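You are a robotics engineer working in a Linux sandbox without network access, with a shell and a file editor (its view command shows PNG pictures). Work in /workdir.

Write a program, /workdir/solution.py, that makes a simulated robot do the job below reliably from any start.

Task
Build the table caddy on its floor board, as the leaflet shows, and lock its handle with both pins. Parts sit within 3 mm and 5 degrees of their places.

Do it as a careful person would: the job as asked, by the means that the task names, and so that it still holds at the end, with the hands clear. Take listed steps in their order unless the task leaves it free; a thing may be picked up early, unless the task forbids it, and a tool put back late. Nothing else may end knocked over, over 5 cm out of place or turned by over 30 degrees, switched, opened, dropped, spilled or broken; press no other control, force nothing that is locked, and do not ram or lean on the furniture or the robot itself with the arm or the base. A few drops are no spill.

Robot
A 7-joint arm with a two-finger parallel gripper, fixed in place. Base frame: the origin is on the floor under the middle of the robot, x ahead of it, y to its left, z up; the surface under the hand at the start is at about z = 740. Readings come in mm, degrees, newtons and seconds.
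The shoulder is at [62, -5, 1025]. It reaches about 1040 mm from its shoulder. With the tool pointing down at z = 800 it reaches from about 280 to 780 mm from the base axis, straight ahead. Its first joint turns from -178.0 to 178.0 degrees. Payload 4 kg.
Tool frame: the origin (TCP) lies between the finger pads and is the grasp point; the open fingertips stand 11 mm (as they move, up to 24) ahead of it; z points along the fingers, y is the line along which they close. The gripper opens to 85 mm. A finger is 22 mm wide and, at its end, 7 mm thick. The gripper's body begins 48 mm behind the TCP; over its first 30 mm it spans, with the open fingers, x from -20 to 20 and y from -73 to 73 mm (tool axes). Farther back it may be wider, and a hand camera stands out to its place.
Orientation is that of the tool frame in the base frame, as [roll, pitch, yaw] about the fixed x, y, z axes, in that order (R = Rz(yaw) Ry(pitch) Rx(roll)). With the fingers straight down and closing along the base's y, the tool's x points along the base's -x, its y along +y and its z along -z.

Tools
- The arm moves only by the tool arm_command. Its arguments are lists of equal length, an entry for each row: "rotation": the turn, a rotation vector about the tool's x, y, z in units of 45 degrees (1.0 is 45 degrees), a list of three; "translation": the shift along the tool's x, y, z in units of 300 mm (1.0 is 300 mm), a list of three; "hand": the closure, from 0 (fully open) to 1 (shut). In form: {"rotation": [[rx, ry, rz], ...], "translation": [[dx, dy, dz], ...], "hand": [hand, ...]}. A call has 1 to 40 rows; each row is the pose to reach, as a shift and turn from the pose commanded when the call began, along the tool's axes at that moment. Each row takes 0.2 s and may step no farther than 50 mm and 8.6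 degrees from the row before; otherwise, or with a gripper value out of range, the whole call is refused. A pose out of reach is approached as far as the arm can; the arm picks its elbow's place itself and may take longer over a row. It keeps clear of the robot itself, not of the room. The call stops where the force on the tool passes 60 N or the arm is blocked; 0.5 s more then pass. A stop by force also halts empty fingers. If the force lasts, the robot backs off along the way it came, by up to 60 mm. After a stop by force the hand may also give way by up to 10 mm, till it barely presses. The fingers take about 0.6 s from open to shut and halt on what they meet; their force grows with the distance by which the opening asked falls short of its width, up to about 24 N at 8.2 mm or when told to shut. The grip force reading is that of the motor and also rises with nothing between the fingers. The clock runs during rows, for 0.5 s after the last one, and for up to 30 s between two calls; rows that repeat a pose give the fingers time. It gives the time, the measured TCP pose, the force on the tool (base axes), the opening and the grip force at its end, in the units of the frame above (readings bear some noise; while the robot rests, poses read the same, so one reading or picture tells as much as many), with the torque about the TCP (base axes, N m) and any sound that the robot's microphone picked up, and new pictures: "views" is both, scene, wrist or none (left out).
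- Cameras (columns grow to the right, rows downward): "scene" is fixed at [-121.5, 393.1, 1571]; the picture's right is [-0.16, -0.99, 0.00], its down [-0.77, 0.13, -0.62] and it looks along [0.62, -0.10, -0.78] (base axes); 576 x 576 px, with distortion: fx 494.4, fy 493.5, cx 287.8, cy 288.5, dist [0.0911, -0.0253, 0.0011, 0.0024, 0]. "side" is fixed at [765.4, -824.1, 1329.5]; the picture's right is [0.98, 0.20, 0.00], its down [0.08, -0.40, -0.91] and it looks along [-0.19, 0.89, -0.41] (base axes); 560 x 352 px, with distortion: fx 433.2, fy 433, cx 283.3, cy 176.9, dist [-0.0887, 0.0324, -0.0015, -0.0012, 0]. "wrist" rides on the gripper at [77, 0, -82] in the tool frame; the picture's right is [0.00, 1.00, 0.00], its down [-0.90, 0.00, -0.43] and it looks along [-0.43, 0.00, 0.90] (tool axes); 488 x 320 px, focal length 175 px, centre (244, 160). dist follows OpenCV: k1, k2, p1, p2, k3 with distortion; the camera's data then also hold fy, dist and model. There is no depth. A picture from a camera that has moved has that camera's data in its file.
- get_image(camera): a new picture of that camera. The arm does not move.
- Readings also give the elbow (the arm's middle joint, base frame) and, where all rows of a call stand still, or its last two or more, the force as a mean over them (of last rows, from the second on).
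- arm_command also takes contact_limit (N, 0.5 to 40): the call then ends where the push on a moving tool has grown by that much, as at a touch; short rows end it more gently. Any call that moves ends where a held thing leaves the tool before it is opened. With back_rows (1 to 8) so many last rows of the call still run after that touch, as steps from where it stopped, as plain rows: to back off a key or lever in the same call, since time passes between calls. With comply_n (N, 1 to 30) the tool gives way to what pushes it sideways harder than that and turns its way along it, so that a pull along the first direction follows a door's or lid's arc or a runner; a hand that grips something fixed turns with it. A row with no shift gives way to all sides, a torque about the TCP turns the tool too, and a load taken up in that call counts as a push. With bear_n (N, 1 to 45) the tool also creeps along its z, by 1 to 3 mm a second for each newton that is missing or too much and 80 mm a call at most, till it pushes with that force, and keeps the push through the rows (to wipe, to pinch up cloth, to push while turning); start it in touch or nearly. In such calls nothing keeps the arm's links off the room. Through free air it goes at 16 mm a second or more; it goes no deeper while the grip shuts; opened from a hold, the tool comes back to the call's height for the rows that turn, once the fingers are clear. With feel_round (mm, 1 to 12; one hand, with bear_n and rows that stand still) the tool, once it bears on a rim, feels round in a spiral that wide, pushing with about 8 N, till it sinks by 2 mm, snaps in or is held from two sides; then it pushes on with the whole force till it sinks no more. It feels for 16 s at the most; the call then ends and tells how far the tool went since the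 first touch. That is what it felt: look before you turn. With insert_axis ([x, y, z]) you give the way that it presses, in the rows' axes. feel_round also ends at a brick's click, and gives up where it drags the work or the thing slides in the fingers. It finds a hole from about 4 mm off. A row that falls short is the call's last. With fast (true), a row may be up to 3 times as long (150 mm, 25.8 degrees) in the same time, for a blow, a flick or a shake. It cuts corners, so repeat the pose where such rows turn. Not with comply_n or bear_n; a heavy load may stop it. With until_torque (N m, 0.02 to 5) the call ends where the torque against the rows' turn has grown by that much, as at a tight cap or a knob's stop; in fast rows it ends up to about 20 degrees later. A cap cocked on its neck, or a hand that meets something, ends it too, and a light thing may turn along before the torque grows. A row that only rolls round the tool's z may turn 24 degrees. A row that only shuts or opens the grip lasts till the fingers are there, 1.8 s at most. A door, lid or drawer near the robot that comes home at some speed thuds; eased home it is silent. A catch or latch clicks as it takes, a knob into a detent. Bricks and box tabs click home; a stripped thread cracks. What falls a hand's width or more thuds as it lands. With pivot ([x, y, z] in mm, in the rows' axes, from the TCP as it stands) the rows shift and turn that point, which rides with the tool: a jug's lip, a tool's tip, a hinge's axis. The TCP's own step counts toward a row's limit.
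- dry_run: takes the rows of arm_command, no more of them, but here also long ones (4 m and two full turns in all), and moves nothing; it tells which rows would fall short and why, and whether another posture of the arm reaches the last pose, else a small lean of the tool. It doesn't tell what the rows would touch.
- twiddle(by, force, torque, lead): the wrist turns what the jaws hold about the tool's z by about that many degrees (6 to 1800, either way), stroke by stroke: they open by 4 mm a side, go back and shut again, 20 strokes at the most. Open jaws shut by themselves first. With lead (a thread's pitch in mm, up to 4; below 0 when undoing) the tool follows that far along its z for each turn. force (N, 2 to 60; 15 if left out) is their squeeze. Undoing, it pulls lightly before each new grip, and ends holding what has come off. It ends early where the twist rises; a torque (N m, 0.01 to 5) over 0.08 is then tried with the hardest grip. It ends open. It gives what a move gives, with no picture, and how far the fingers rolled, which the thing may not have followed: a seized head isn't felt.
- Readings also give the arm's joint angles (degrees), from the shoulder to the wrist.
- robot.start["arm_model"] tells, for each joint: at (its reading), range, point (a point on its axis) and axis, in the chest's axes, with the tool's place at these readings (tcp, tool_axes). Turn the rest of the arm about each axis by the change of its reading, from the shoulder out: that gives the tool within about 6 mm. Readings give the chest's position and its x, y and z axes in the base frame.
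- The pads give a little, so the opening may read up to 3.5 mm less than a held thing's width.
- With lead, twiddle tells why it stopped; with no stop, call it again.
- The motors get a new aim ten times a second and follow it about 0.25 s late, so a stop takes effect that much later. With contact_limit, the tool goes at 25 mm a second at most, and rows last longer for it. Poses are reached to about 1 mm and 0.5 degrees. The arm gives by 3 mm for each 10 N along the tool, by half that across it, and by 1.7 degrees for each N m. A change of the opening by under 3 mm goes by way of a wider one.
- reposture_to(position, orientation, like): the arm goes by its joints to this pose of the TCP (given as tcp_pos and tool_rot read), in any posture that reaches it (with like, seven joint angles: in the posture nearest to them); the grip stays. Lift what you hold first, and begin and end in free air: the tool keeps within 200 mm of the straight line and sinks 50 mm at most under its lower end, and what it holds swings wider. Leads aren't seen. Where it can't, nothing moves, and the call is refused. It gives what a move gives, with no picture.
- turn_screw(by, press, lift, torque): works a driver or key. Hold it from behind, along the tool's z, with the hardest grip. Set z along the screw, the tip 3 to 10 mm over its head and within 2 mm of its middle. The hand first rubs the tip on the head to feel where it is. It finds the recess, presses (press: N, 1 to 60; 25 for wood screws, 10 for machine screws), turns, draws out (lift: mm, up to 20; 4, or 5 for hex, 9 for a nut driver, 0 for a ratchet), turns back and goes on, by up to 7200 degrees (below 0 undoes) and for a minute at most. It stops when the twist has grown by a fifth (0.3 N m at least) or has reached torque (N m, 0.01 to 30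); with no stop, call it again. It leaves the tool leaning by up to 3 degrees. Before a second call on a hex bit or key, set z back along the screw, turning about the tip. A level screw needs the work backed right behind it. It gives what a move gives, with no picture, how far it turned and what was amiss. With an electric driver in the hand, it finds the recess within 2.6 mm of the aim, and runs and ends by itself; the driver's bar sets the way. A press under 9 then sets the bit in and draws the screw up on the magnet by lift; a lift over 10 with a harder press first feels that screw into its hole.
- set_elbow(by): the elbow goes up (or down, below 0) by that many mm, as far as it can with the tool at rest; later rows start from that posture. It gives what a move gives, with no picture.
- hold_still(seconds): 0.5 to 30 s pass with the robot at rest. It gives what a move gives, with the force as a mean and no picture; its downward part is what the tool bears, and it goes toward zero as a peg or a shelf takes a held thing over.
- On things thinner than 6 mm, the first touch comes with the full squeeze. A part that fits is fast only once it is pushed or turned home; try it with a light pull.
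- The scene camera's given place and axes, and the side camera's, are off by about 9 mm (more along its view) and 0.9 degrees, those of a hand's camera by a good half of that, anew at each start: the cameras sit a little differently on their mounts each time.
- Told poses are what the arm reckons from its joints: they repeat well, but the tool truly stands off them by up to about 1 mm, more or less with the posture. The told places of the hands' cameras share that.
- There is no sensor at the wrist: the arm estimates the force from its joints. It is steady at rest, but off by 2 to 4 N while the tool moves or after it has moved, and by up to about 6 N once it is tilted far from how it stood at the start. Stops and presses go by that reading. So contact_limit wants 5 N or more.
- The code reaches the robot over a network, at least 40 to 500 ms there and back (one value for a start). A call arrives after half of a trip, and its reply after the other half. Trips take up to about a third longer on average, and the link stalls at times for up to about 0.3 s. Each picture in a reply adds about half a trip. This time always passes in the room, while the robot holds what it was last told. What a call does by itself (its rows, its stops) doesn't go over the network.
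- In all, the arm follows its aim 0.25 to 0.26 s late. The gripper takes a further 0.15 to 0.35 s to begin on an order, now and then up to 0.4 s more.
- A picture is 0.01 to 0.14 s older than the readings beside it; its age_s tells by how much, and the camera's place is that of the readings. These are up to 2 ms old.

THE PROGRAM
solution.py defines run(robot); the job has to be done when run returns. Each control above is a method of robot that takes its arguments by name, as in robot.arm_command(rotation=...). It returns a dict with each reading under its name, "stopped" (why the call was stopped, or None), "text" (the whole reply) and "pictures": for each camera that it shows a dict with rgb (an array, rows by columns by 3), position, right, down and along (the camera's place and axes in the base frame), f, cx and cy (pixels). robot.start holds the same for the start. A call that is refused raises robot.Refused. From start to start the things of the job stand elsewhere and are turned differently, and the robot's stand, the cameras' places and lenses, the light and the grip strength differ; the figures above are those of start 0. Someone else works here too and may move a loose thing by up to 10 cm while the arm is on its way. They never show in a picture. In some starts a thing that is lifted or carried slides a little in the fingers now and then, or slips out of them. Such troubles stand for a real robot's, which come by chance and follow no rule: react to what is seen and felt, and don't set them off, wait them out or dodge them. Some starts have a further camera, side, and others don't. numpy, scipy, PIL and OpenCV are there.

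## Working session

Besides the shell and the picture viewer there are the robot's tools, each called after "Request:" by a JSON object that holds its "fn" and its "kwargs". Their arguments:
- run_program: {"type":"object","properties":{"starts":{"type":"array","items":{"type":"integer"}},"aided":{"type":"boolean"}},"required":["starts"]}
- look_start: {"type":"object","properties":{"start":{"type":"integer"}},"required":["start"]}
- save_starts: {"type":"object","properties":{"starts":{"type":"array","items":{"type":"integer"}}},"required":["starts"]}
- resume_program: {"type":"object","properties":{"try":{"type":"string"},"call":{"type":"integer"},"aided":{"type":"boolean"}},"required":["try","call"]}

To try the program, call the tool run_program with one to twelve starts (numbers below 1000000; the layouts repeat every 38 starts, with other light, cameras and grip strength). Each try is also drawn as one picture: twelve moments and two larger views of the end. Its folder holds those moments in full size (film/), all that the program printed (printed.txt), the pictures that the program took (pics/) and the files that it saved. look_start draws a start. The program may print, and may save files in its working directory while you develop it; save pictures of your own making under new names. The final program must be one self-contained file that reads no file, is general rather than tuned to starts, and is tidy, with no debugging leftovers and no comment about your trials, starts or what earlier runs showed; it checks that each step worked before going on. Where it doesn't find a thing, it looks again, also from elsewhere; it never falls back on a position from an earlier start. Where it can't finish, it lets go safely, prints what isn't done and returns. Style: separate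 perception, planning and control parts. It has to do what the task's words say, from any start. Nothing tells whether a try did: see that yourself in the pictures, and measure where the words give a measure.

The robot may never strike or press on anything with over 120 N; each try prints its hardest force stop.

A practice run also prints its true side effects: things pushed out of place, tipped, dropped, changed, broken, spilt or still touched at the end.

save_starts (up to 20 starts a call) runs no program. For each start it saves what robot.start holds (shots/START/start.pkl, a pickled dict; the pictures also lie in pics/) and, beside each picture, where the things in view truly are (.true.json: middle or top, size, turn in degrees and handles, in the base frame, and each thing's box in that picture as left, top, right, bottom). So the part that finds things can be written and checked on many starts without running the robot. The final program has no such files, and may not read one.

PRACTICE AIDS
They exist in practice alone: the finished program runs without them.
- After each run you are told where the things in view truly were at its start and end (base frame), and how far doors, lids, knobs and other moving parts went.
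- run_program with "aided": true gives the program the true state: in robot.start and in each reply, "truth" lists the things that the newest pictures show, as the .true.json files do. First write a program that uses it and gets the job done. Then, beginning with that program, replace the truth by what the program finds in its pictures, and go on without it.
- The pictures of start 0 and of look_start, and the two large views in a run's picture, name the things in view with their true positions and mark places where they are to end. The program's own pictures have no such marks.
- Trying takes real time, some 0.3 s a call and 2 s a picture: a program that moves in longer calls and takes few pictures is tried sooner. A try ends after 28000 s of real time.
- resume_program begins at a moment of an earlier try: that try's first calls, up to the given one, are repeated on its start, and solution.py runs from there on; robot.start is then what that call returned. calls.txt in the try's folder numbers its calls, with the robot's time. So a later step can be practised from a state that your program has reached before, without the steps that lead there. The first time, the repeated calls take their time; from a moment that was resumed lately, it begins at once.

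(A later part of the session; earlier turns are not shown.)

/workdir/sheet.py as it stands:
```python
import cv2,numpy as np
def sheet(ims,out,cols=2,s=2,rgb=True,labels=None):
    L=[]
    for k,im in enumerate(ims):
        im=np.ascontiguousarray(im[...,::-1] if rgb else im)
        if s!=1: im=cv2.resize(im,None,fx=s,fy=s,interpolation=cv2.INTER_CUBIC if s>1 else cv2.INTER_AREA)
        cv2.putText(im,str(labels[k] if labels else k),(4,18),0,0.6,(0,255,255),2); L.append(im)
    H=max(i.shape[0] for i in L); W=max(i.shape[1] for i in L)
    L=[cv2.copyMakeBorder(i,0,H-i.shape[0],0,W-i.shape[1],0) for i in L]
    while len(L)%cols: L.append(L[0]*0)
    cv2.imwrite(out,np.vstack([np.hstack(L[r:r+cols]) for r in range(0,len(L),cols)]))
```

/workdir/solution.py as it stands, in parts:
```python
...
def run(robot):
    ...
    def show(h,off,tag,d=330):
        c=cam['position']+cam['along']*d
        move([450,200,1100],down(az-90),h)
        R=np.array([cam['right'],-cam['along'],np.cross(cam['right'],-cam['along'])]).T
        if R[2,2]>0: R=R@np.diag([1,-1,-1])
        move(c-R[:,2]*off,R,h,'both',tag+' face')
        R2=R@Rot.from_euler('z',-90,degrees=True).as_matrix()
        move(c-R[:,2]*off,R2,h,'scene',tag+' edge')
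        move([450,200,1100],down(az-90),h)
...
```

View /workdir/v/a.png

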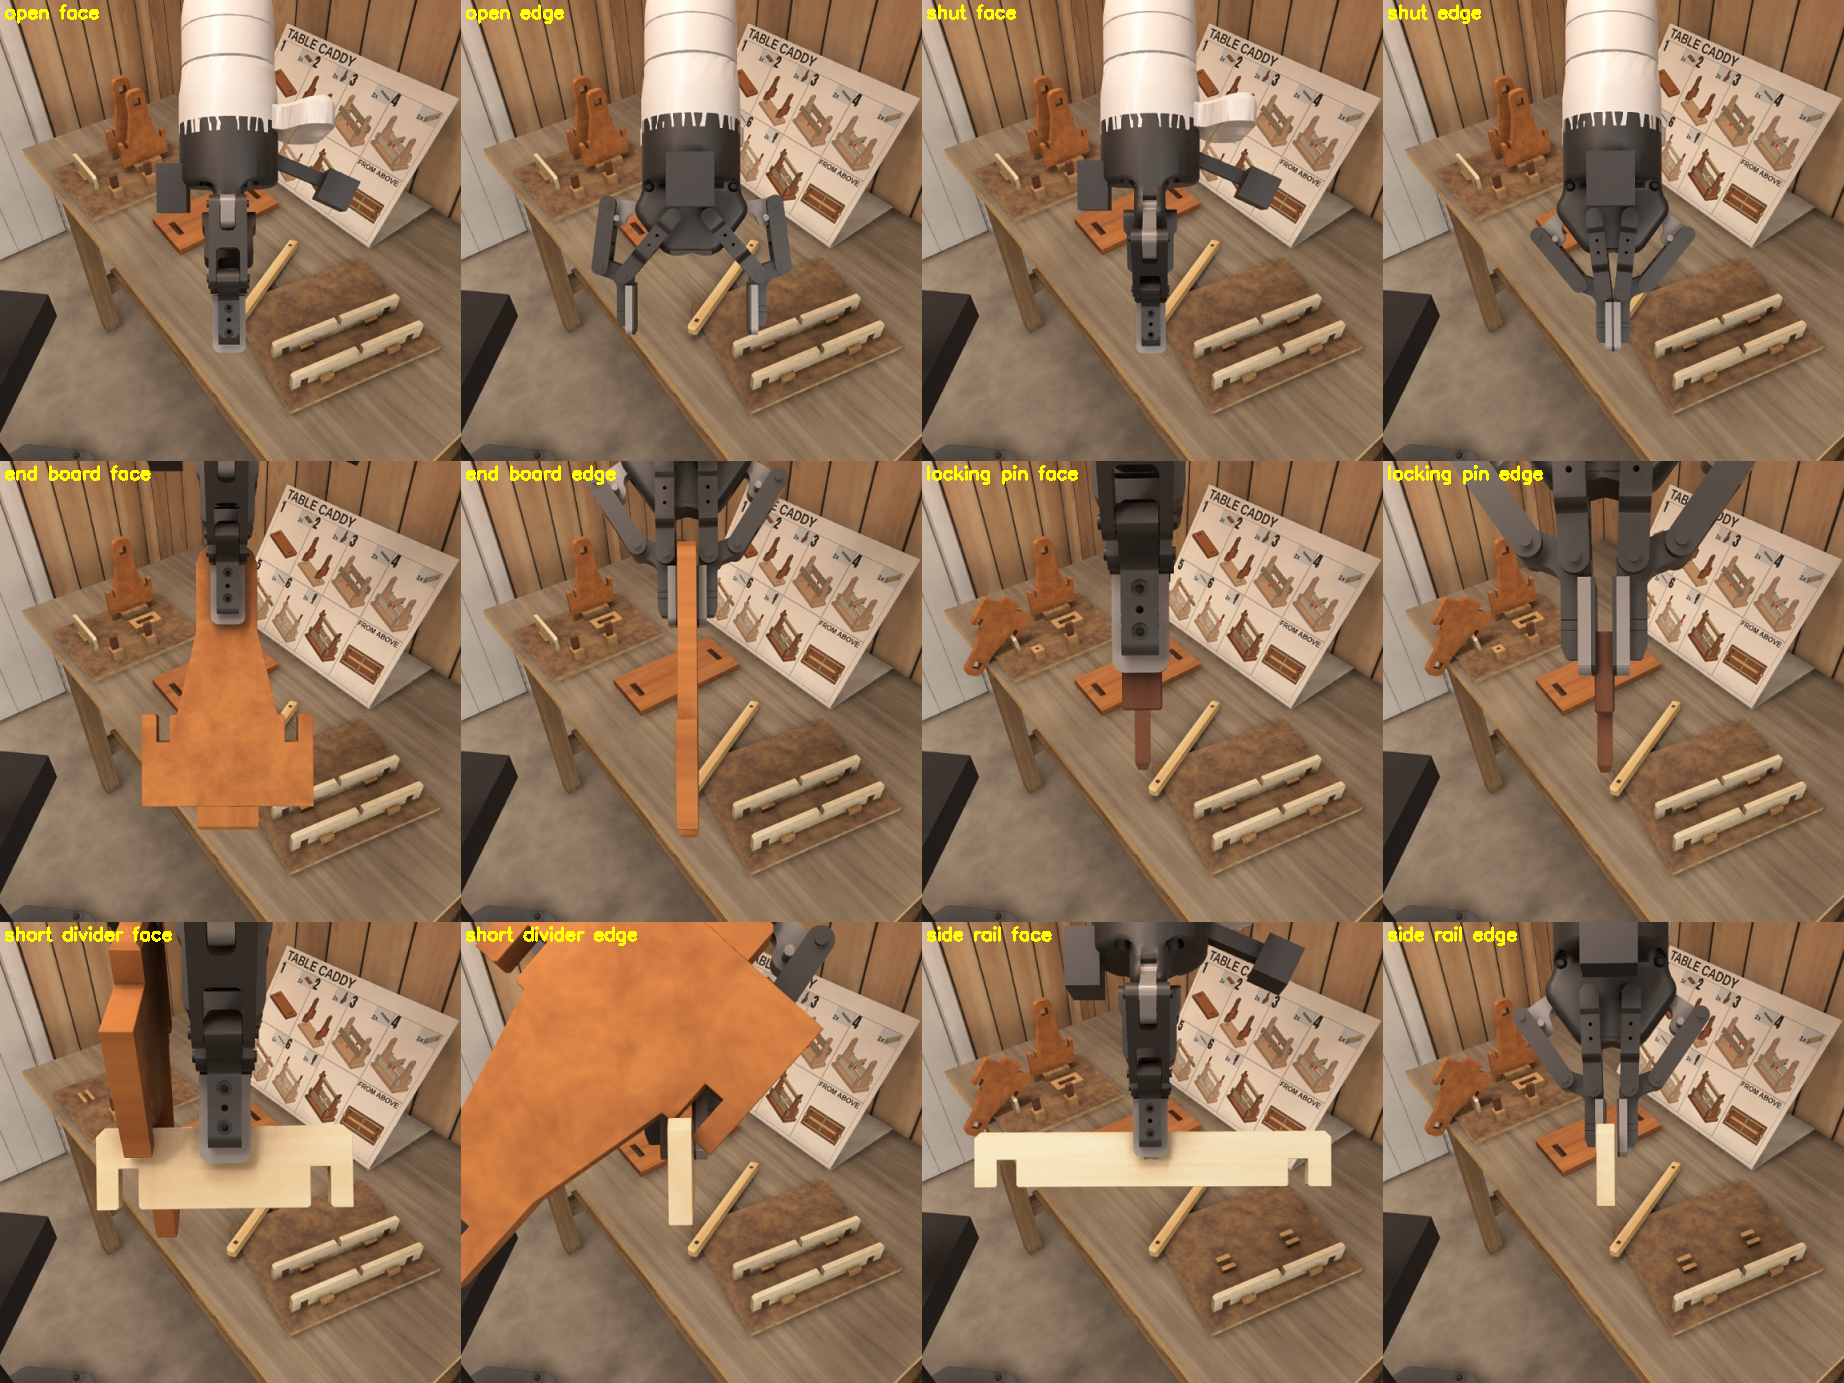

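View /workdir/v/b.png

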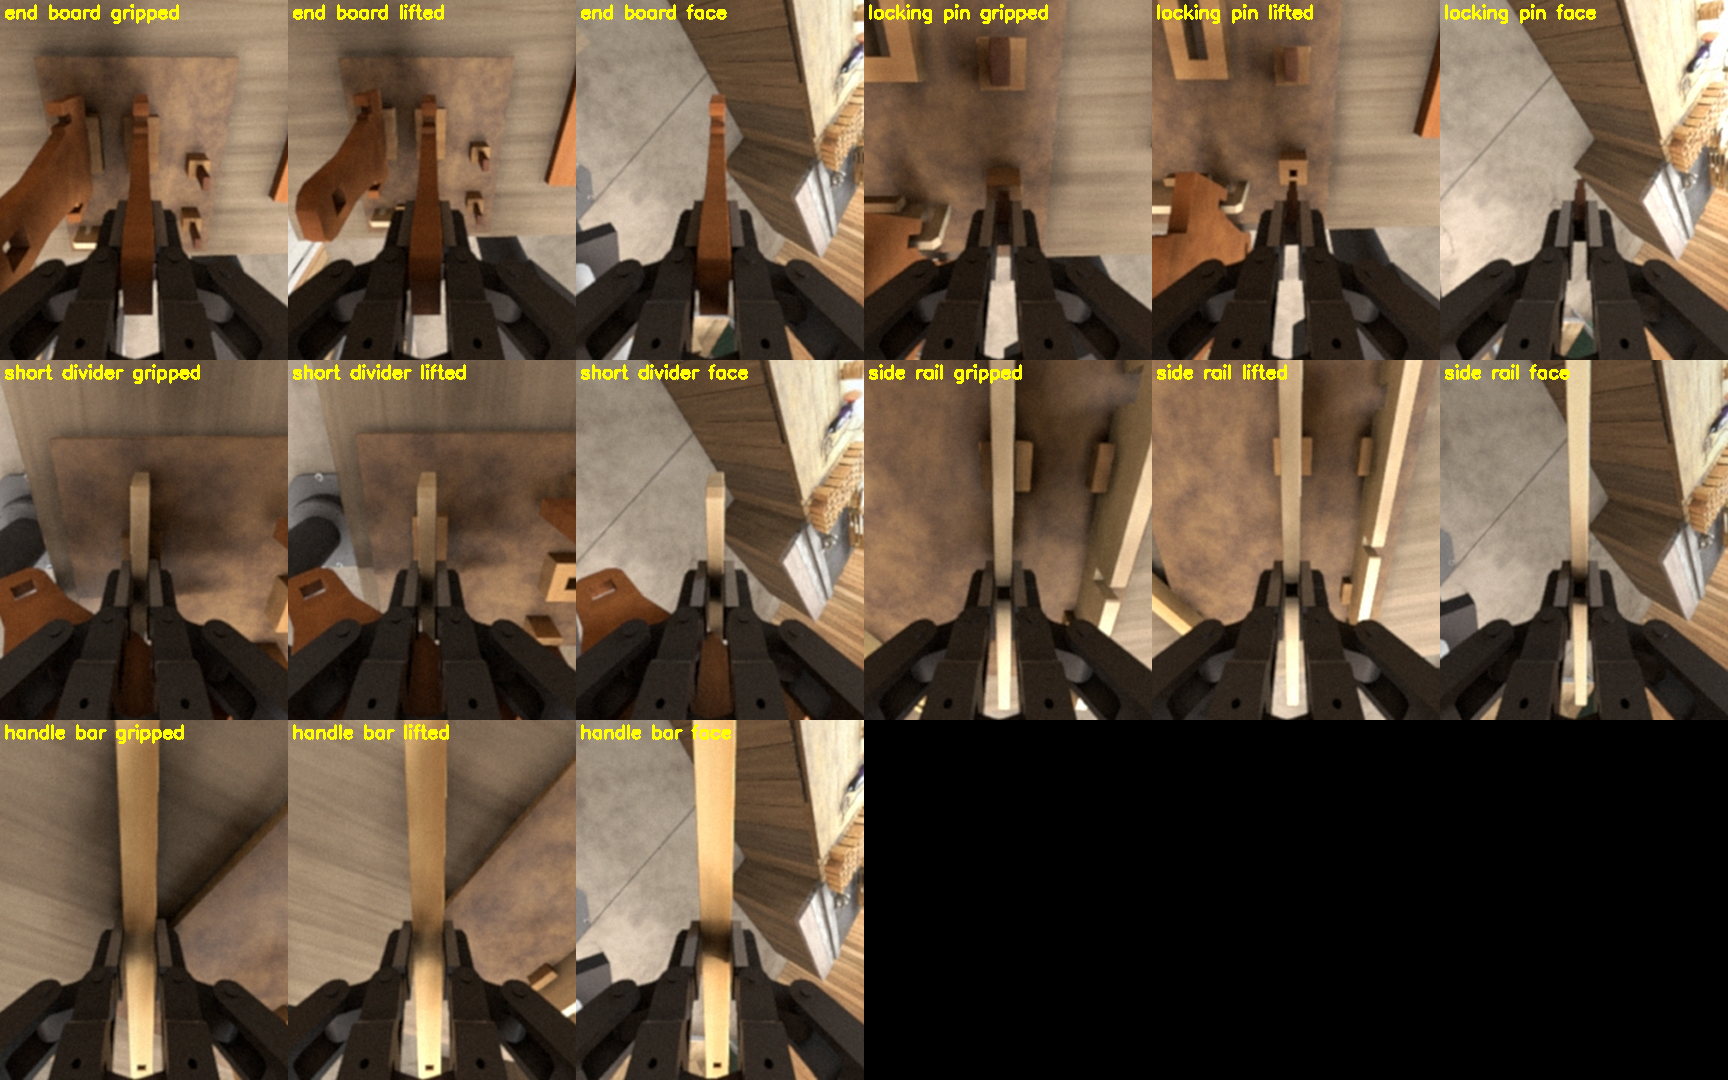

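```bash
cd /workdir; cat > rect.py <<'E'
import pickle,numpy as np,cv2
from scipy.spatial.transform import Rotation as Rot
def proj(c,P):
    d=P-c['position']; x=d@c['right']/(d@c['along']); y=d@c['down']/(d@c['along'])
    if 'dist' in c:
        k1,k2,p1,p2,_=c['dist']; r=x*x+y*y; s=1+k1*r+k2*r*r
        x,y=x*s+2*p1*x*y+p2*(r+2*x*x),y*s+p1*(r+2*y*y)+2*p2*x*y
    return c['f']*x+c['cx'],c.get('fy',c['f'])*y+c['cy']
def rectify(c,o,u,v,ur,vr,s):
    a,b=np.meshgrid(np.arange(ur[0],ur[1],1/s),np.arange(vr[0],vr[1],1/s))
    X,Y=proj(c,o+a[...,None]*u+b[...,None]*v)
    return cv2.remap(c['rgb'],X.astype('f4'),Y.astype('f4'),cv2.INTER_CUBIC)
def grid(im,ur,vr,s,step=10):
    im=im.copy()
    for a in range(int(np.ceil(ur[0]/step))*step,int(ur[1]),step):
        for b in range(int(np.ceil(vr[0]/step))*step,int(vr[1]),step):
            cv2.circle(im,(int((a-ur[0])*s),int((b-vr[0])*s)),1,(0,255,255),-1)
        if a%(2*step)==0: cv2.putText(im,str(a),(int((a-ur[0])*s)-8,im.shape[0]-3),0,0.35,(0,255,0))
    for b in range(int(np.ceil(vr[0]/step))*step,int(vr[1]),step): cv2.putText(im,str(b),(0,int((b-vr[0])*s)+4),0,0.35,(0,255,0))
    return im
E
python3 - <<'E'
from rect import *
from sheet import *
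L={l['tag']:l for l in pickle.load(open('runs/004_start24/log.pkl','rb'))}
def get(tag,half,ur,vr,s,g=10):
    l=L[tag]; c=l['pictures']['scene']; p=np.array(l['tcp_pos']); R=Rot.from_euler('xyz',l['tool_rot'],degrees=True).as_matrix()
    k,n=(0,1) if 'face' in tag else (1,0)
    u=R[:,k]*np.sign(R[:,k]@c['right']); nn=R[:,n]*-np.sign(R[:,n]@c['along'])
    return grid(rectify(c,p+nn*half,u,R[:,2],ur,vr,s),ur,vr,s,g)
sheet([get('open face',0,(-80,120),(-220,40),3),get('open edge',0,(-100,100),(-220,40),3),get('shut edge',0,(-100,100),(-220,40),3)],'v/a.png',3,1)
a=get('end board face',6,(-65,65),(-35,175),5); b=get('end board edge',20,(-20,20),(130,180),10,5); c=get('locking pin face',3,(-20,20),(0,70),10,5); d=get('locking pin edge',3,(-20,20),(0,70),10,5)
H=a.shape[0]
pad=lambda i:cv2.copyMakeBorder(i,0,H-i.shape[0],0,0,0)
sheet([np.hstack([a,pad(b),pad(c),pad(d)])],'v/b.png',1,1)
E
```

```text
(no output)
```

View /workdir/v/a.png

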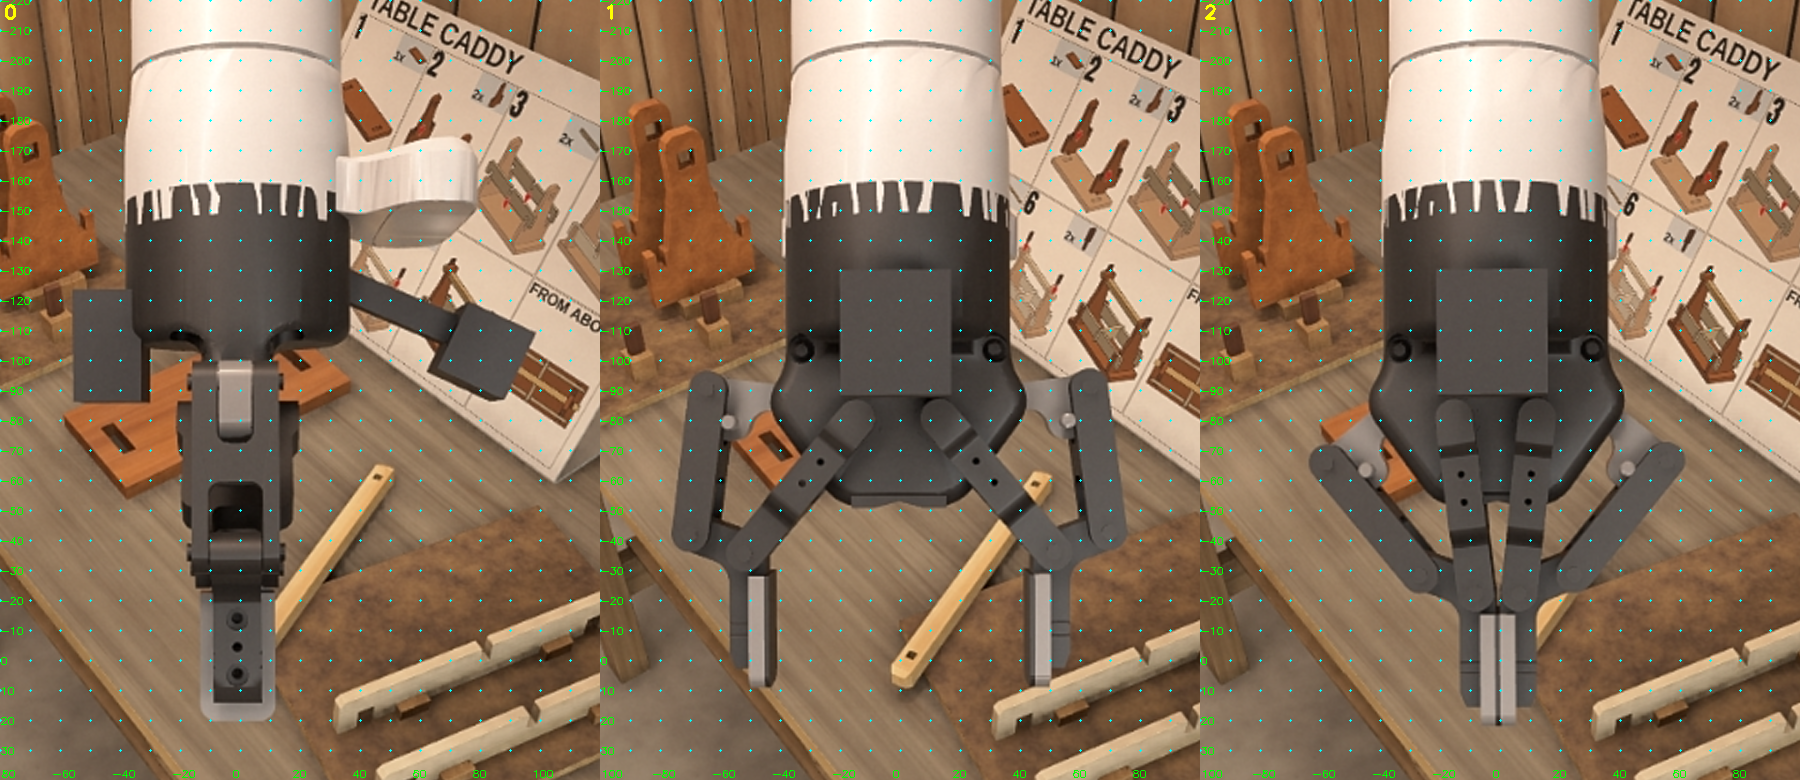

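View /workdir/v/b.png

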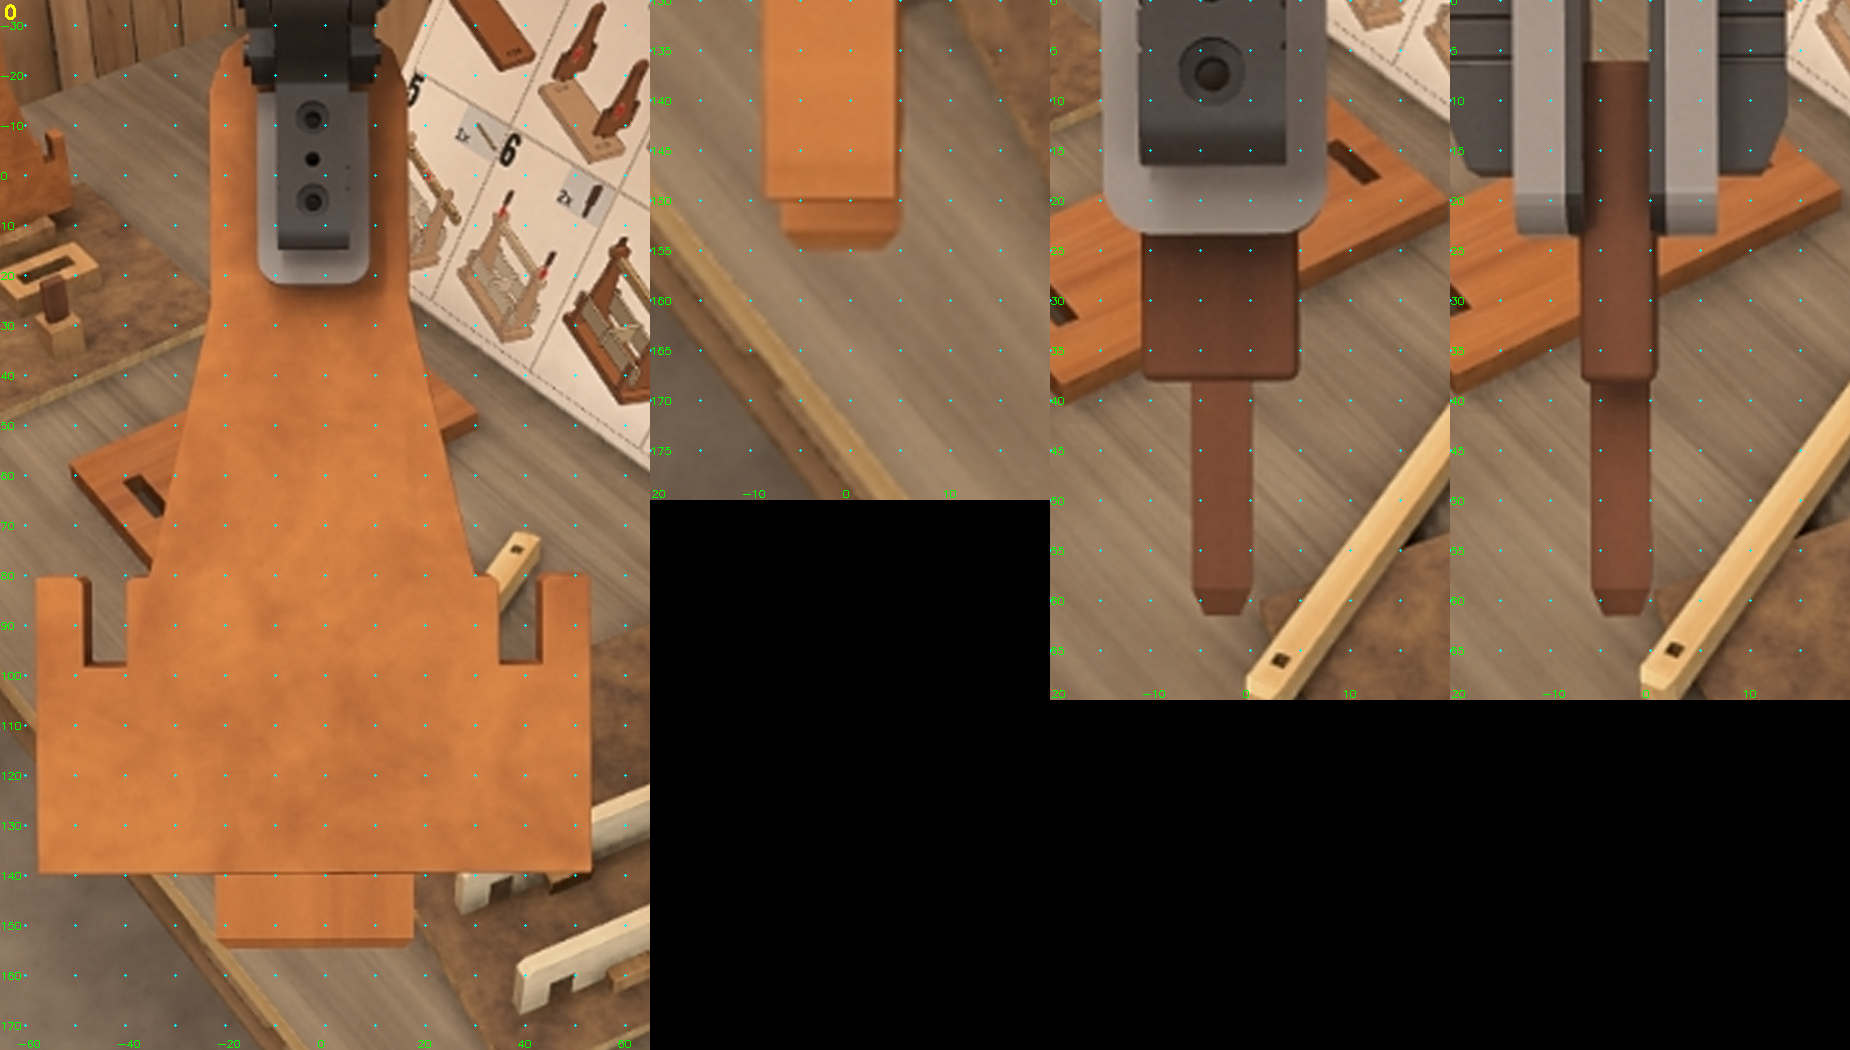

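```bash
cd /workdir; python3 - <<'E'
from rect import *
from sheet import *
L={l['tag']:l for l in pickle.load(open('runs/004_start24/log.pkl','rb'))}
def get(tag,half,ur,vr,s,g=10):
    l=L[tag]; c=l['pictures']['scene']; p=np.array(l['tcp_pos']); R=Rot.from_euler('xyz',l['tool_rot'],degrees=True).as_matrix()
    k,n=(0,1) if 'face' in tag else (1,0)
    u=R[:,k]*np.sign(R[:,k]@c['right']); nn=R[:,n]*-np.sign(R[:,n]@c['along'])
    return grid(rectify(c,p+nn*half,u,R[:,2],ur,vr,s),ur,vr,s,g)
a=get('side rail face',4,(-130,130),(-5,50),6); b=get('short divider face',4,(-65,65),(0,52),12); c=get('handle bar face',8,(-130,130),(-5,40),6)
sheet([np.vstack([a,b,c])],'v/a.png',1,1)
L=pickle.load(open('runs/003_start0/log.pkl','rb'))
def d(y): return np.array([np.cos(np.radians(y)),np.sin(np.radians(y)),0])
Z=np.array([0,0,1.])
a=grid(rectify(L[22]['pictures']['wrist'],np.array([295,560,766.5])+d(-39)*6,d(51),-Z,(-35,35),(-180,-100),8),(-35,35),(-180,-100),8)
b=grid(rectify(L[13]['pictures']['wrist'],np.array([686,148,765.]),d(36+90),d(36),(-35,35),(65,145),8),(-35,35),(65,145),8)
c=grid(rectify(L[9]['pictures']['wrist'],np.array([510,331,756.]),d(70),d(160),(-130,-60),(-40,40),8),(-130,-60),(-40,40),8)
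sheet([a,b,c],'v/b.png',3,1)
E
```

```text
(no output)
```

View /workdir/v/a.png

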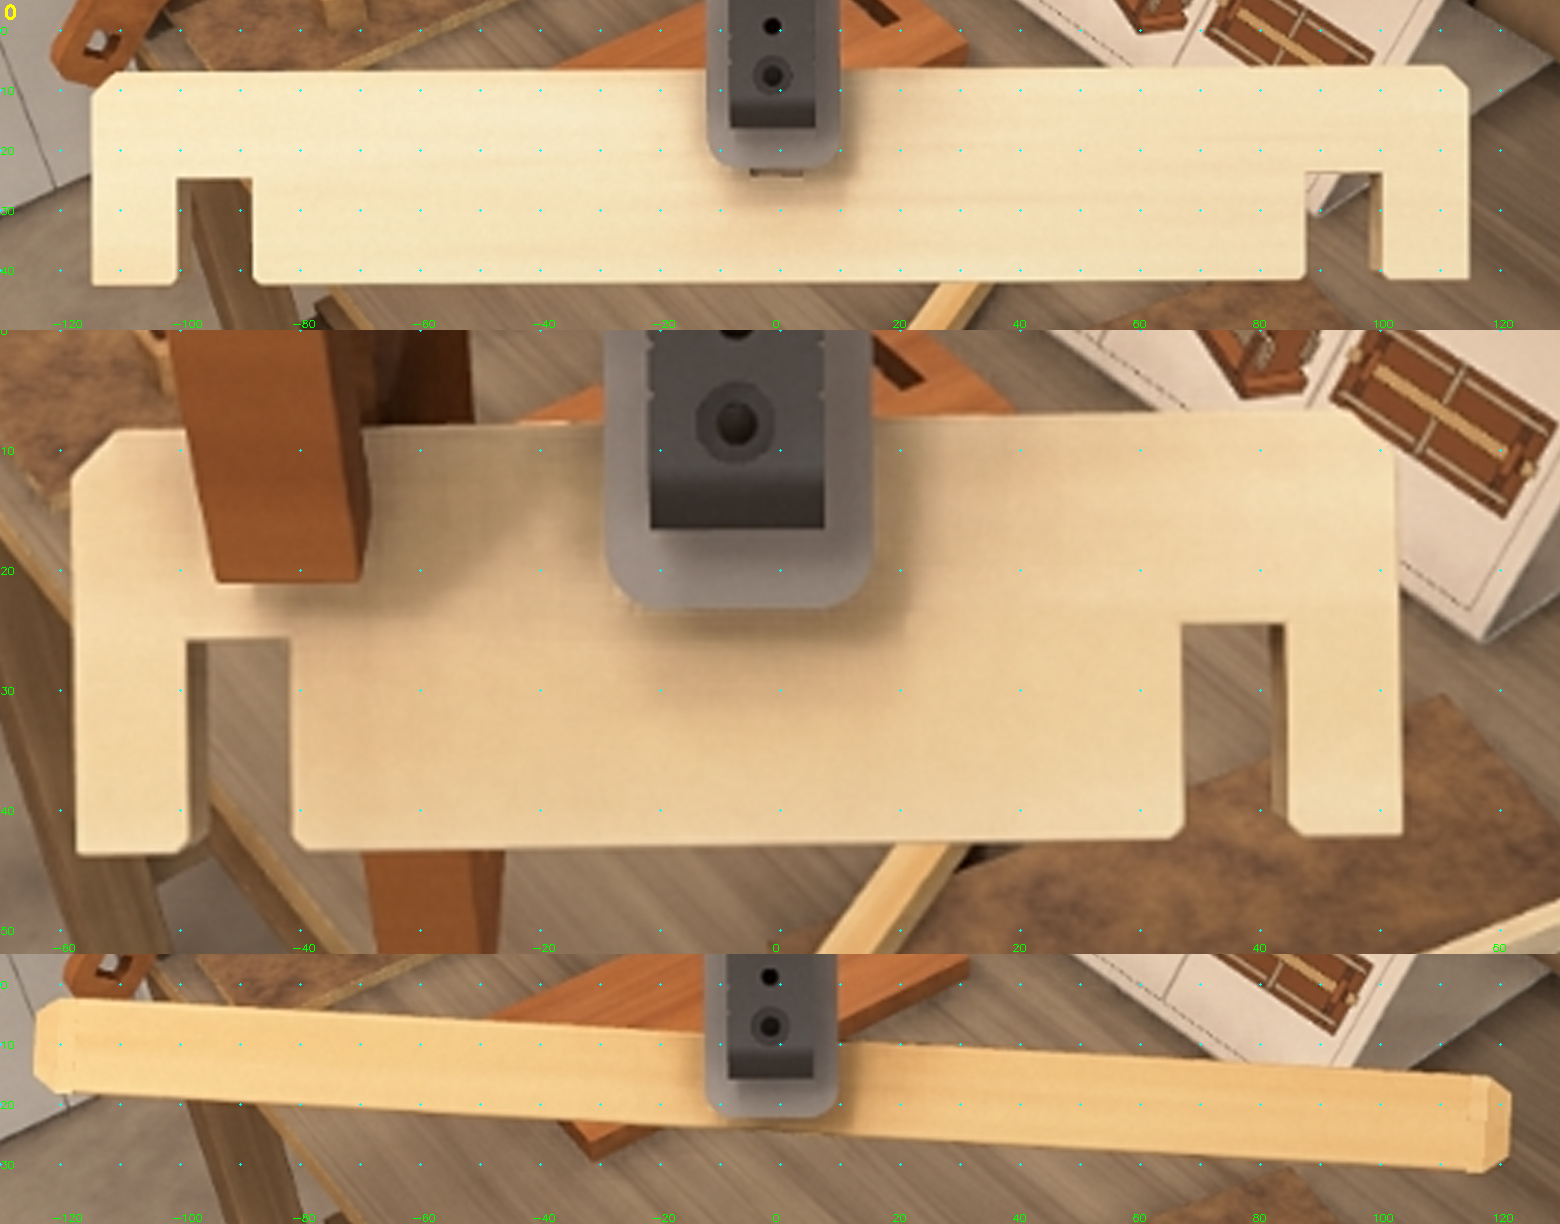

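View /workdir/v/b.png

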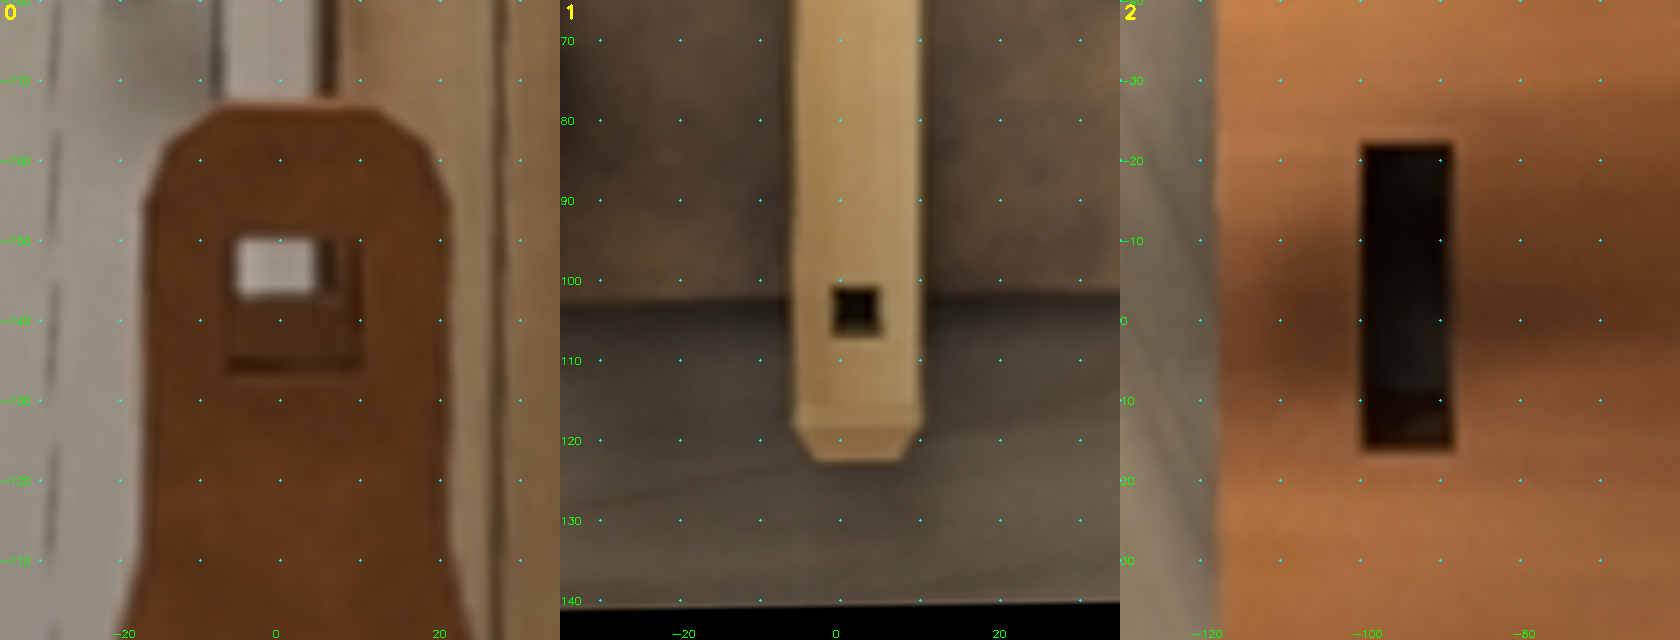

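```bash
cd /workdir; cat > solution.py <<'E'
import numpy as np, pickle, os, time
from scipy.spatial.transform import Rotation as Rot
np.set_printoptions(suppress=True,precision=2)
def pose(r): return np.array(r['tcp_pos']), Rot.from_euler('xyz',r['tool_rot'],degrees=True).as_matrix()
def down(yaw,pitch=0,roll=0):
    c,s=np.cos(np.radians(yaw)),np.sin(np.radians(yaw))
    return np.array([[c,s,0],[s,-c,0],[0,0,-1.]]).T@Rot.from_euler('yx',[pitch,roll],degrees=True).as_matrix()
def run(robot):
    st={'r':robot.start,'c':pose(robot.start)}
    def move(p,R,hand=1,tag='',step=30,hold=0,**k):
        p0,R0=st['c']; d=R0.T@(np.array(p)-p0); w=Rot.from_matrix(R0.T@R).as_rotvec(degrees=True)
        n=min(40,int(max(np.linalg.norm(d)/step,np.linalg.norm(w)/5.5))+1)
        u=np.arange(1,n+1)/n; u=0.5*u+0.5*(u*u*(3-2*u)); u=np.r_[u,[1]*hold]; n=len(u)
        r=robot.arm_command(rotation=(u[:,None]*w/45).tolist(),translation=(u[:,None]*d/300).tolist(),hand=[hand]*n,views='none',**k)
        st['r']=r; p1,R1=pose(r); st['c']=(np.array(p,float),R)
        print(tag,np.round(p,1),'err',np.round(p1-p,1),np.round(Rot.from_matrix(R1@R.T).as_rotvec(degrees=True),2),r['force'],r['wrist_torque'],r['time'],(r['stopped'] or '')[:40])
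        if r['stopped']: st['c']=(p1,R1)
        return r
    R=down(150); P=np.array([420,200,900.])
    move(P,R,tag='go')
    for i in range(3): move(P,R,tag='zero')
    move(P,R,tag='zero5',hold=5)
    for i in range(1,7): move(P+[0.3*i,0,0],R,tag='x.3')
    for i in range(1,7): move(P+[1.8-0.6*i,0,0],R,tag='x-.6')
    for i in range(1,5): move(P+[0,2*i,0],R,tag='y2')
    for i in range(1,6): move(P+[0,8,0],down(150,0.2*i),tag='pitch.2')
    for i in range(1,7): move(P+[0,0,-5*i],R,tag='z5',step=2)
    for i in range(4): move(P+[0,0,-30+20*(i%2)],R,tag='z20',step=5,hold=3)
    P=np.array([420,200,775.]); move(P,R,tag='low')
    for cl,sp in ((5,1),(8,1),(8,4),(15,2)):
        r=move(P-[0,0,20],R,tag=f'touch{cl}/{sp}',step=sp,contact_limit=cl); r=robot.hold_still(seconds=0.5); print(r['tcp_pos'],r['force'])
        move(P,R,tag='up')
    for z in (766,765,764,763,762,761,760,758): move([420,200,z],R,tag='plain',hold=2)
    move(P,R,tag='up'); move([420,200,767],R)
    r=move([420,200,767],R,tag='bear',hold=8,bear_n=8); print(r['text'])
    r=robot.arm_command(rotation=[[0,0,0]],translation=[[0,0,-0.03]],hand=[1],views='none'); print(r['tcp_pos'],r['force'])
    r=robot.arm_command(rotation=[[0,0,0]]*5,translation=[[0,0,0]]*5,hand=[1]*5,views='none',bear_n=10,feel_round=3); print(r['text'])
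    r=robot.arm_command(rotation=[[0,0,0]],translation=[[0,0,-0.1]],hand=[1],views='none'); print(r['tcp_pos'],r['force'])
    t=time.time(); a=np.random.rand(1000,1000); [a@a for _ in range(5)]; print('cpu',time.time()-t,os.cpu_count())
E
```

```text
(no output)
```

Request:
{"fn": "run_program", "kwargs": {"starts": [2], "aided": true}}

```text
start 2: the program ran to its end; ended at 111 s after 63 calls; force stops 0; side effects: none; picture: runs/005_start2/film.png
truly, at the start (base frame, mm): caddy floor middle [434.0, 400.0, 748.0], turned 29.0 degrees; end board middle [220.0, 629.0, 845.0], turned 40.0 degrees; side rail middle [595.0, 145.0, 767.0], turned 42.0 degrees; end board middle [262.0, 579.0, 845.0], turned 40.0 degrees; side rail middle [633.0, 102.0, 767.0], turned 42.0 degrees; short divider middle [140.0, 522.0, 767.0], turned -50.0 degrees; handle bar middle [516.0, 156.0, 757.0], turned 60.0 degrees; locking pin middle [224.0, 462.0, 779.0], turned -50.0 degrees; locking pin middle [285.0, 514.0, 779.0], turned -50.0 degrees; parts board middle [585.0, 156.0, 750.0], turned -48.0 degrees; parts board middle [224.0, 554.0, 757.0], turned -50.0 degrees
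truly, at the end (base frame, mm): caddy floor middle [434.0, 400.0, 748.0], turned 29.0 degrees; end board middle [220.0, 629.0, 845.0], turned 40.0 degrees; side rail middle [595.0, 145.0, 767.0], turned 42.0 degrees; end board middle [262.0, 579.0, 845.0], turned 40.0 degrees; side rail middle [633.0, 102.0, 767.0], turned 42.0 degrees; short divider middle [140.0, 522.0, 767.0], turned -50.0 degrees; handle bar middle [516.0, 156.0, 757.0], turned 60.0 degrees; locking pin middle [224.0, 462.0, 779.0], turned -50.0 degrees; locking pin middle [285.0, 514.0, 779.0], turned -50.0 degrees; parts board middle [585.0, 156.0, 750.0], turned -48.0 degrees; parts board middle [224.0, 554.0, 757.0], turned -50.0 degrees; caddy leaflet middle [652.0, 550.0, 873.0], turned -44.0 degrees
.15] 69.0 
touch15/2 [420. 200. 755.] err [ 0.  -0.1  9.1] [-0.09  0.05 -0.  ] [0.5, 2.0, 2.3] [-0.3, -0.08, -0.13] 72.0 stopped in row 10: the force on the tool
[420.0, 199.9, 764.1] [0.5, 2.1, 1.8]
up [420. 200. 775.] err [-0.4 -0.8  0. ] [ 0.45 -0.03 -0.  ] [0.7, 2.3, 1.0] [-0.2, 0.03, -0.17] 74.5 
plain [420 200 766] err [-0.3 -0.5 -0.3] [ 0.45 -0.03 -0.  ] [0.0, 1.6, 0.5] [-0.19, -0.08, -0.1] 75.9 
plain [420 200 765] err [-0.1 -0.5 -0.2] [ 0.45 -0.03 -0.  ] [-0.1, 1.2, 0.6] [-0.21, -0.1, -0.04] 77.4 
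plain [420 200 764] err [-0.1 -0.4  0.2] [ 0.45 -0.03 -0.  ] [0.3, 1.8, 1.6] [-0.28, -0.1, 0.02] 78.9 
plain [420 200 763] err [-0.1 -0.4  1.2] [ 0.45 -0.03 -0.  ] [-0.1, 1.8, 3.5] [-0.35, -0.07, -0.04] 80.4 
plain [420 200 762] err [-0.1 -0.4  2.1] [ 0.4  -0.11 -0.  ] [-0.5, 1.2, 5.4] [-0.33, -0.02, -0.01] 81.9 
plain [420 200 761] err [-0.1 -0.4  3.1] [ 0.4  -0.11 -0.  ] [-0.9, 1.0, 7.6] [-0.33, -0.06, -0.03] 83.4 
plain [420 200 760] err [-0.1 -0.4  4.1] [ 0.4  -0.11 -0.  ] [-1.6, 0.7, 9.9] [-0.36, -0.06, -0.04] 85.0 
plain [420 200 758] err [-0.1 -0.3  6.1] [ 0.4  -0.11 -0.  ] [-2.3, 0.0, 14.2] [-0.4, -0.01, -0.07] 86.5 
up [420. 200. 775.] err [-0.3 -1.  -0.2] [ 0.45 -0.03 -0.  ] [-0.1, 1.4, -0.8] [-0.12, -0.13, -0.26] 87.5 
 [420 200 767] err [ 0.  -0.5 -0.1] [ 0.45 -0.03 -0.  ] [-0.4, 0.1, 2.4] [-0.07, -0.16, -0.1] 88.7 
bear [420 200 767] err [ 0.  -0.4 -3. ] [ 0.4  -0.11 -0.  ] [-0.9, 0.5, 7.6] [-0.2, -0.09, 0.01] 91.3 
time: 91.3
tcp_pos: [420.0, 199.6, 764.0]
tool_rot: [179.6, -0.1, 150.0]
force: [-0.9, 0.5, 7.6]
mean force: [-0.49, 0.43, 6.45]
wrist_torque: [-0.2, -0.09, 0.01]
width: 0.0
grip_force: 23.2
joint angles: [29.6, 38.9, 1.4, 113.5, -2.7, 27.4, 123.9]
elbow: [293.0, 126.1, 1351.9]
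joints allow a turn about the tool's z of: [360.0, -120.0]
chest position: [0.0, 0.1, 1024.8]
chest axes: [[1.0, 0.0, 0.0001], [0.0, 1.0, 0.0], [-0.0001, 0.0, 1.0]]
[420.1, 199.4, 770.2] [0.3, 2.2, 0.0]
time: 110.1
tcp_pos: [419.9, 198.3, 764.0]
tool_rot: [179.1, 0.1, 150.0]
force: [0.5, 2.9, 9.2]
mean force: [0.17, 2.14, 9.64]
wrist_torque: [-0.06, -0.29, -0.11]
width: 0.0
grip_force: 22.9
joint angles: [28.8, 38.7, 0.6, 114.2, -1.7, 26.3, 123.2]
elbow: [292.8, 122.1, 1352.9]
joints allow a turn about the tool's z of: [360.0, -120.0]
the tool went since the first touch: [0.4, -1.5, 0.0]
chest position: [0.0, 0.1, 1024.8]
chest axes: [[1.0, 0.0, 0.0001], [0.0, 1.0, 0.0], [-0.0001, 0.0, 1.0]]
[416.9, 195.6, 789.3] [-1.7, 2.0, 0.0]
cpu 0.14765596389770508 2
```

```bash
cd /workdir; head -42 runs/005*/printed.txt | cut -c1-130
```

```text
go [420. 200. 900.] err [0.2 0.1 0.1] [-0.27 -0.07 -0.  ] [1.6, 0.9, -0.1] [-0.15, 0.18, -0.24] 2.5 
zero [420. 200. 900.] err [0.2 0.  0.2] [-0.19 -0.12  0.1 ] [1.7, 0.2, -0.1] [-0.04, 0.19, -0.17] 3.6 
zero [420. 200. 900.] err [0.2 0.  0.2] [-0.27 -0.07  0.1 ] [1.7, 0.3, -0.2] [-0.08, 0.21, -0.23] 4.8 
zero [420. 200. 900.] err [0.2 0.  0.2] [-0.27 -0.07  0.1 ] [1.4, 0.2, -0.3] [-0.02, 0.1, -0.25] 5.9 
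zero5 [420. 200. 900.] err [0.2 0.  0.2] [-0.27 -0.07  0.1 ] [1.4, -0.2, 0.3] [0.06, 0.17, -0.19] 8.0 
x.3 [420.3 200.  900. ] err [-0.1  0.   0.2] [-0.27 -0.07  0.1 ] [1.5, -0.1, 0.3] [0.04, 0.17, -0.24] 9.2 
x.3 [420.6 200.  900. ] err [ 0.6 -0.1  0.2] [-0.27 -0.07 -0.  ] [1.3, 0.3, 0.7] [-0.15, 0.13, -0.23] 10.2 
x.3 [420.9 200.  900. ] err [0.3 0.  0.2] [-0.27 -0.07  0.1 ] [1.4, 0.4, 0.7] [-0.24, 0.18, -0.25] 11.3 
x.3 [421.2 200.  900. ] err [0.  0.  0.2] [-0.27 -0.07  0.1 ] [1.3, 0.6, 0.8] [-0.24, 0.16, -0.28] 12.4 
x.3 [421.5 200.  900. ] err [ 0.6 -0.3  0.1] [-0.27 -0.07  0.1 ] [0.9, 0.8, 1.0] [-0.16, -0.07, -0.17] 13.5 
x.3 [421.8 200.  900. ] err [ 0.2 -0.2  0.1] [-0.27 -0.07  0.1 ] [1.2, 0.7, 0.5] [-0.16, 0.04, -0.15] 14.6 
x-.6 [421.2 200.  900. ] err [ 0.9 -0.2  0.1] [-0.27 -0.07  0.1 ] [1.3, 0.6, 0.4] [-0.12, 0.09, -0.19] 15.7 
x-.6 [420.6 200.  900. ] err [ 0.4 -0.1  0.1] [-0.27 -0.07  0.1 ] [1.9, 0.9, 0.8] [-0.18, 0.12, -0.13] 16.9 
x-.6 [420. 200. 900.] err [ 1.  -0.1  0.1] [-0.27 -0.07  0.1 ] [1.8, 1.0, 0.6] [-0.23, 0.08, -0.14] 17.9 
x-.6 [419.4 200.  900. ] err [0.6 0.3 0.1] [-0.27 -0.07  0.1 ] [1.3, 1.5, 0.5] [-0.21, -0.03, -0.24] 19.0 
x-.6 [418.8 200.  900. ] err [0.4 0.3 0.2] [-0.27 -0.07  0.1 ] [2.3, 1.8, 0.8] [-0.32, 0.13, -0.2] 20.1 
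x-.6 [418.2 200.  900. ] err [1.  0.2 0.2] [-0.27 -0.07  0.1 ] [2.1, 1.7, 0.6] [-0.33, 0.18, -0.17] 21.2 
y2 [420. 202. 900.] err [0.1 0.  0. ] [-0.27 -0.07  0.1 ] [2.3, 0.6, 0.5] [-0.05, 0.12, -0.22] 22.3 
y2 [420. 204. 900.] err [0.6 0.  0.3] [-0.27 -0.07  0.1 ] [1.1, 0.2, 0.5] [-0.06, 0.03, -0.08] 23.4 
y2 [420. 206. 900.] err [0.7 0.2 0.2] [-0.27 -0.07  0.1 ] [1.5, 0.2, 0.5] [-0.09, 0.12, -0.15] 24.5 
y2 [420. 208. 900.] err [0.9 0.  0.3] [-0.27 -0.07  0.1 ] [0.7, 0.3, 0.6] [-0.01, -0.11, -0.13] 25.6 
pitch.2 [420. 208. 900.] err [ 0.9 -0.2  0.2] [-0.37 -0.25  0.1 ] [0.7, 0.3, 0.8] [-0.08, -0.12, -0.04] 26.7 
pitch.2 [420. 208. 900.] err [0.3 0.  0.3] [0.14 0.04 0.1 ] [1.1, 0.1, 0.4] [0.06, 0.06, -0.22] 27.8 
pitch.2 [420. 208. 900.] err [0.4 0.  0.4] [ 0.04 -0.14  0.1 ] [1.1, 0.0, 0.0] [0.04, 0.08, -0.16] 28.9 
pitch.2 [420. 208. 900.] err [0.7 0.1 0.2] [0.05 0.09 0.  ] [1.3, 0.5, -0.5] [-0.06, 0.08, -0.16] 30.0 
pitch.2 [420. 208. 900.] err [ 0.3 -0.1  0. ] [-0.14 -0.04  0.1 ] [1.4, 0.1, -0.8] [0.03, 0.15, -0.18] 31.1 
z5 [420. 200. 895.] err [ 0.8 -0.7 -0.3] [-0.09  0.05 -0.  ] [1.2, 1.7, 1.2] [-0.34, 0.09, -0.15] 32.9 
z5 [420. 200. 890.] err [ 0.8 -0.2 -0.4] [-0.04  0.14  0.  ] [0.6, 2.2, 2.3] [-0.22, 0.15, -0.1] 34.4 
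z5 [420. 200. 885.] err [ 1.  -0.2  0.1] [-0.04  0.14  0.  ] [0.8, 2.1, 1.0] [-0.27, 0.03, -0.22] 35.9 
z5 [420. 200. 880.] err [ 0.3 -0.4 -0.2] [-0.04  0.14  0.  ] [0.0, 0.7, 0.8] [0.01, 0.0, -0.16] 37.4 
z5 [420. 200. 875.] err [1.  0.2 0.1] [-0.04  0.14  0.  ] [-0.6, -0.4, 0.6] [-0.05, -0.22, -0.03] 39.1 
z5 [420. 200. 870.] err [ 1.  -0.2  0.1] [-0.04  0.14  0.  ] [0.3, -0.5, 2.6] [0.03, -0.01, -0.01] 40.6 
z20 [420. 200. 870.] err [ 0.9 -0.2  0.1] [-0.09  0.05 -0.  ] [0.8, -0.1, 2.4] [0.03, 0.12, -0.06] 42.3 
z20 [420. 200. 890.] err [0.6 0.1 0.3] [-0.  0.  0.] [-1.6, -1.0, 1.4] [0.19, -0.22, -0.23] 44.8 
z20 [420. 200. 870.] err [ 0.9  0.  -0.1] [-0.09  0.05 -0.  ] [-1.2, 0.5, 1.8] [-0.11, -0.22, -0.1] 47.2 
z20 [420. 200. 890.] err [ 0.9 -0.1 -0.2] [-0.  0.  0.] [0.5, -1.8, 0.4] [0.4, -0.04, -0.21] 49.8 
low [420. 200. 775.] err [ 0.5 -0.1 -0.6] [-0.04  0.14  0.  ] [0.4, -0.2, 1.7] [0.07, 0.03, 0.01] 51.6 
touch5/1 [420. 200. 755.] err [0.7 0.3 9.1] [-0.09  0.05 -0.  ] [-0.9, 1.2, 2.3] [-0.2, -0.08, -0.2] 55.4 stopped in row 14: the f
[420.8, 200.4, 764.1] [-1.0, 1.3, 2.0]
up [420. 200. 775.] err [-0.6  0.1  0.1] [-0.  0.  0.] [-0.7, 1.2, -0.2] [-0.17, -0.04, -0.13] 57.9 
touch8/1 [420. 200. 755.] err [0.2 0.  9. ] [-0.09  0.05 -0.  ] [2.0, 0.7, 1.1] [-0.09, 0.16, -0.15] 62.0 stopped in row 16: the f
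[420.2, 200.0, 764.0] [1.8, 0.7, 0.6]
```

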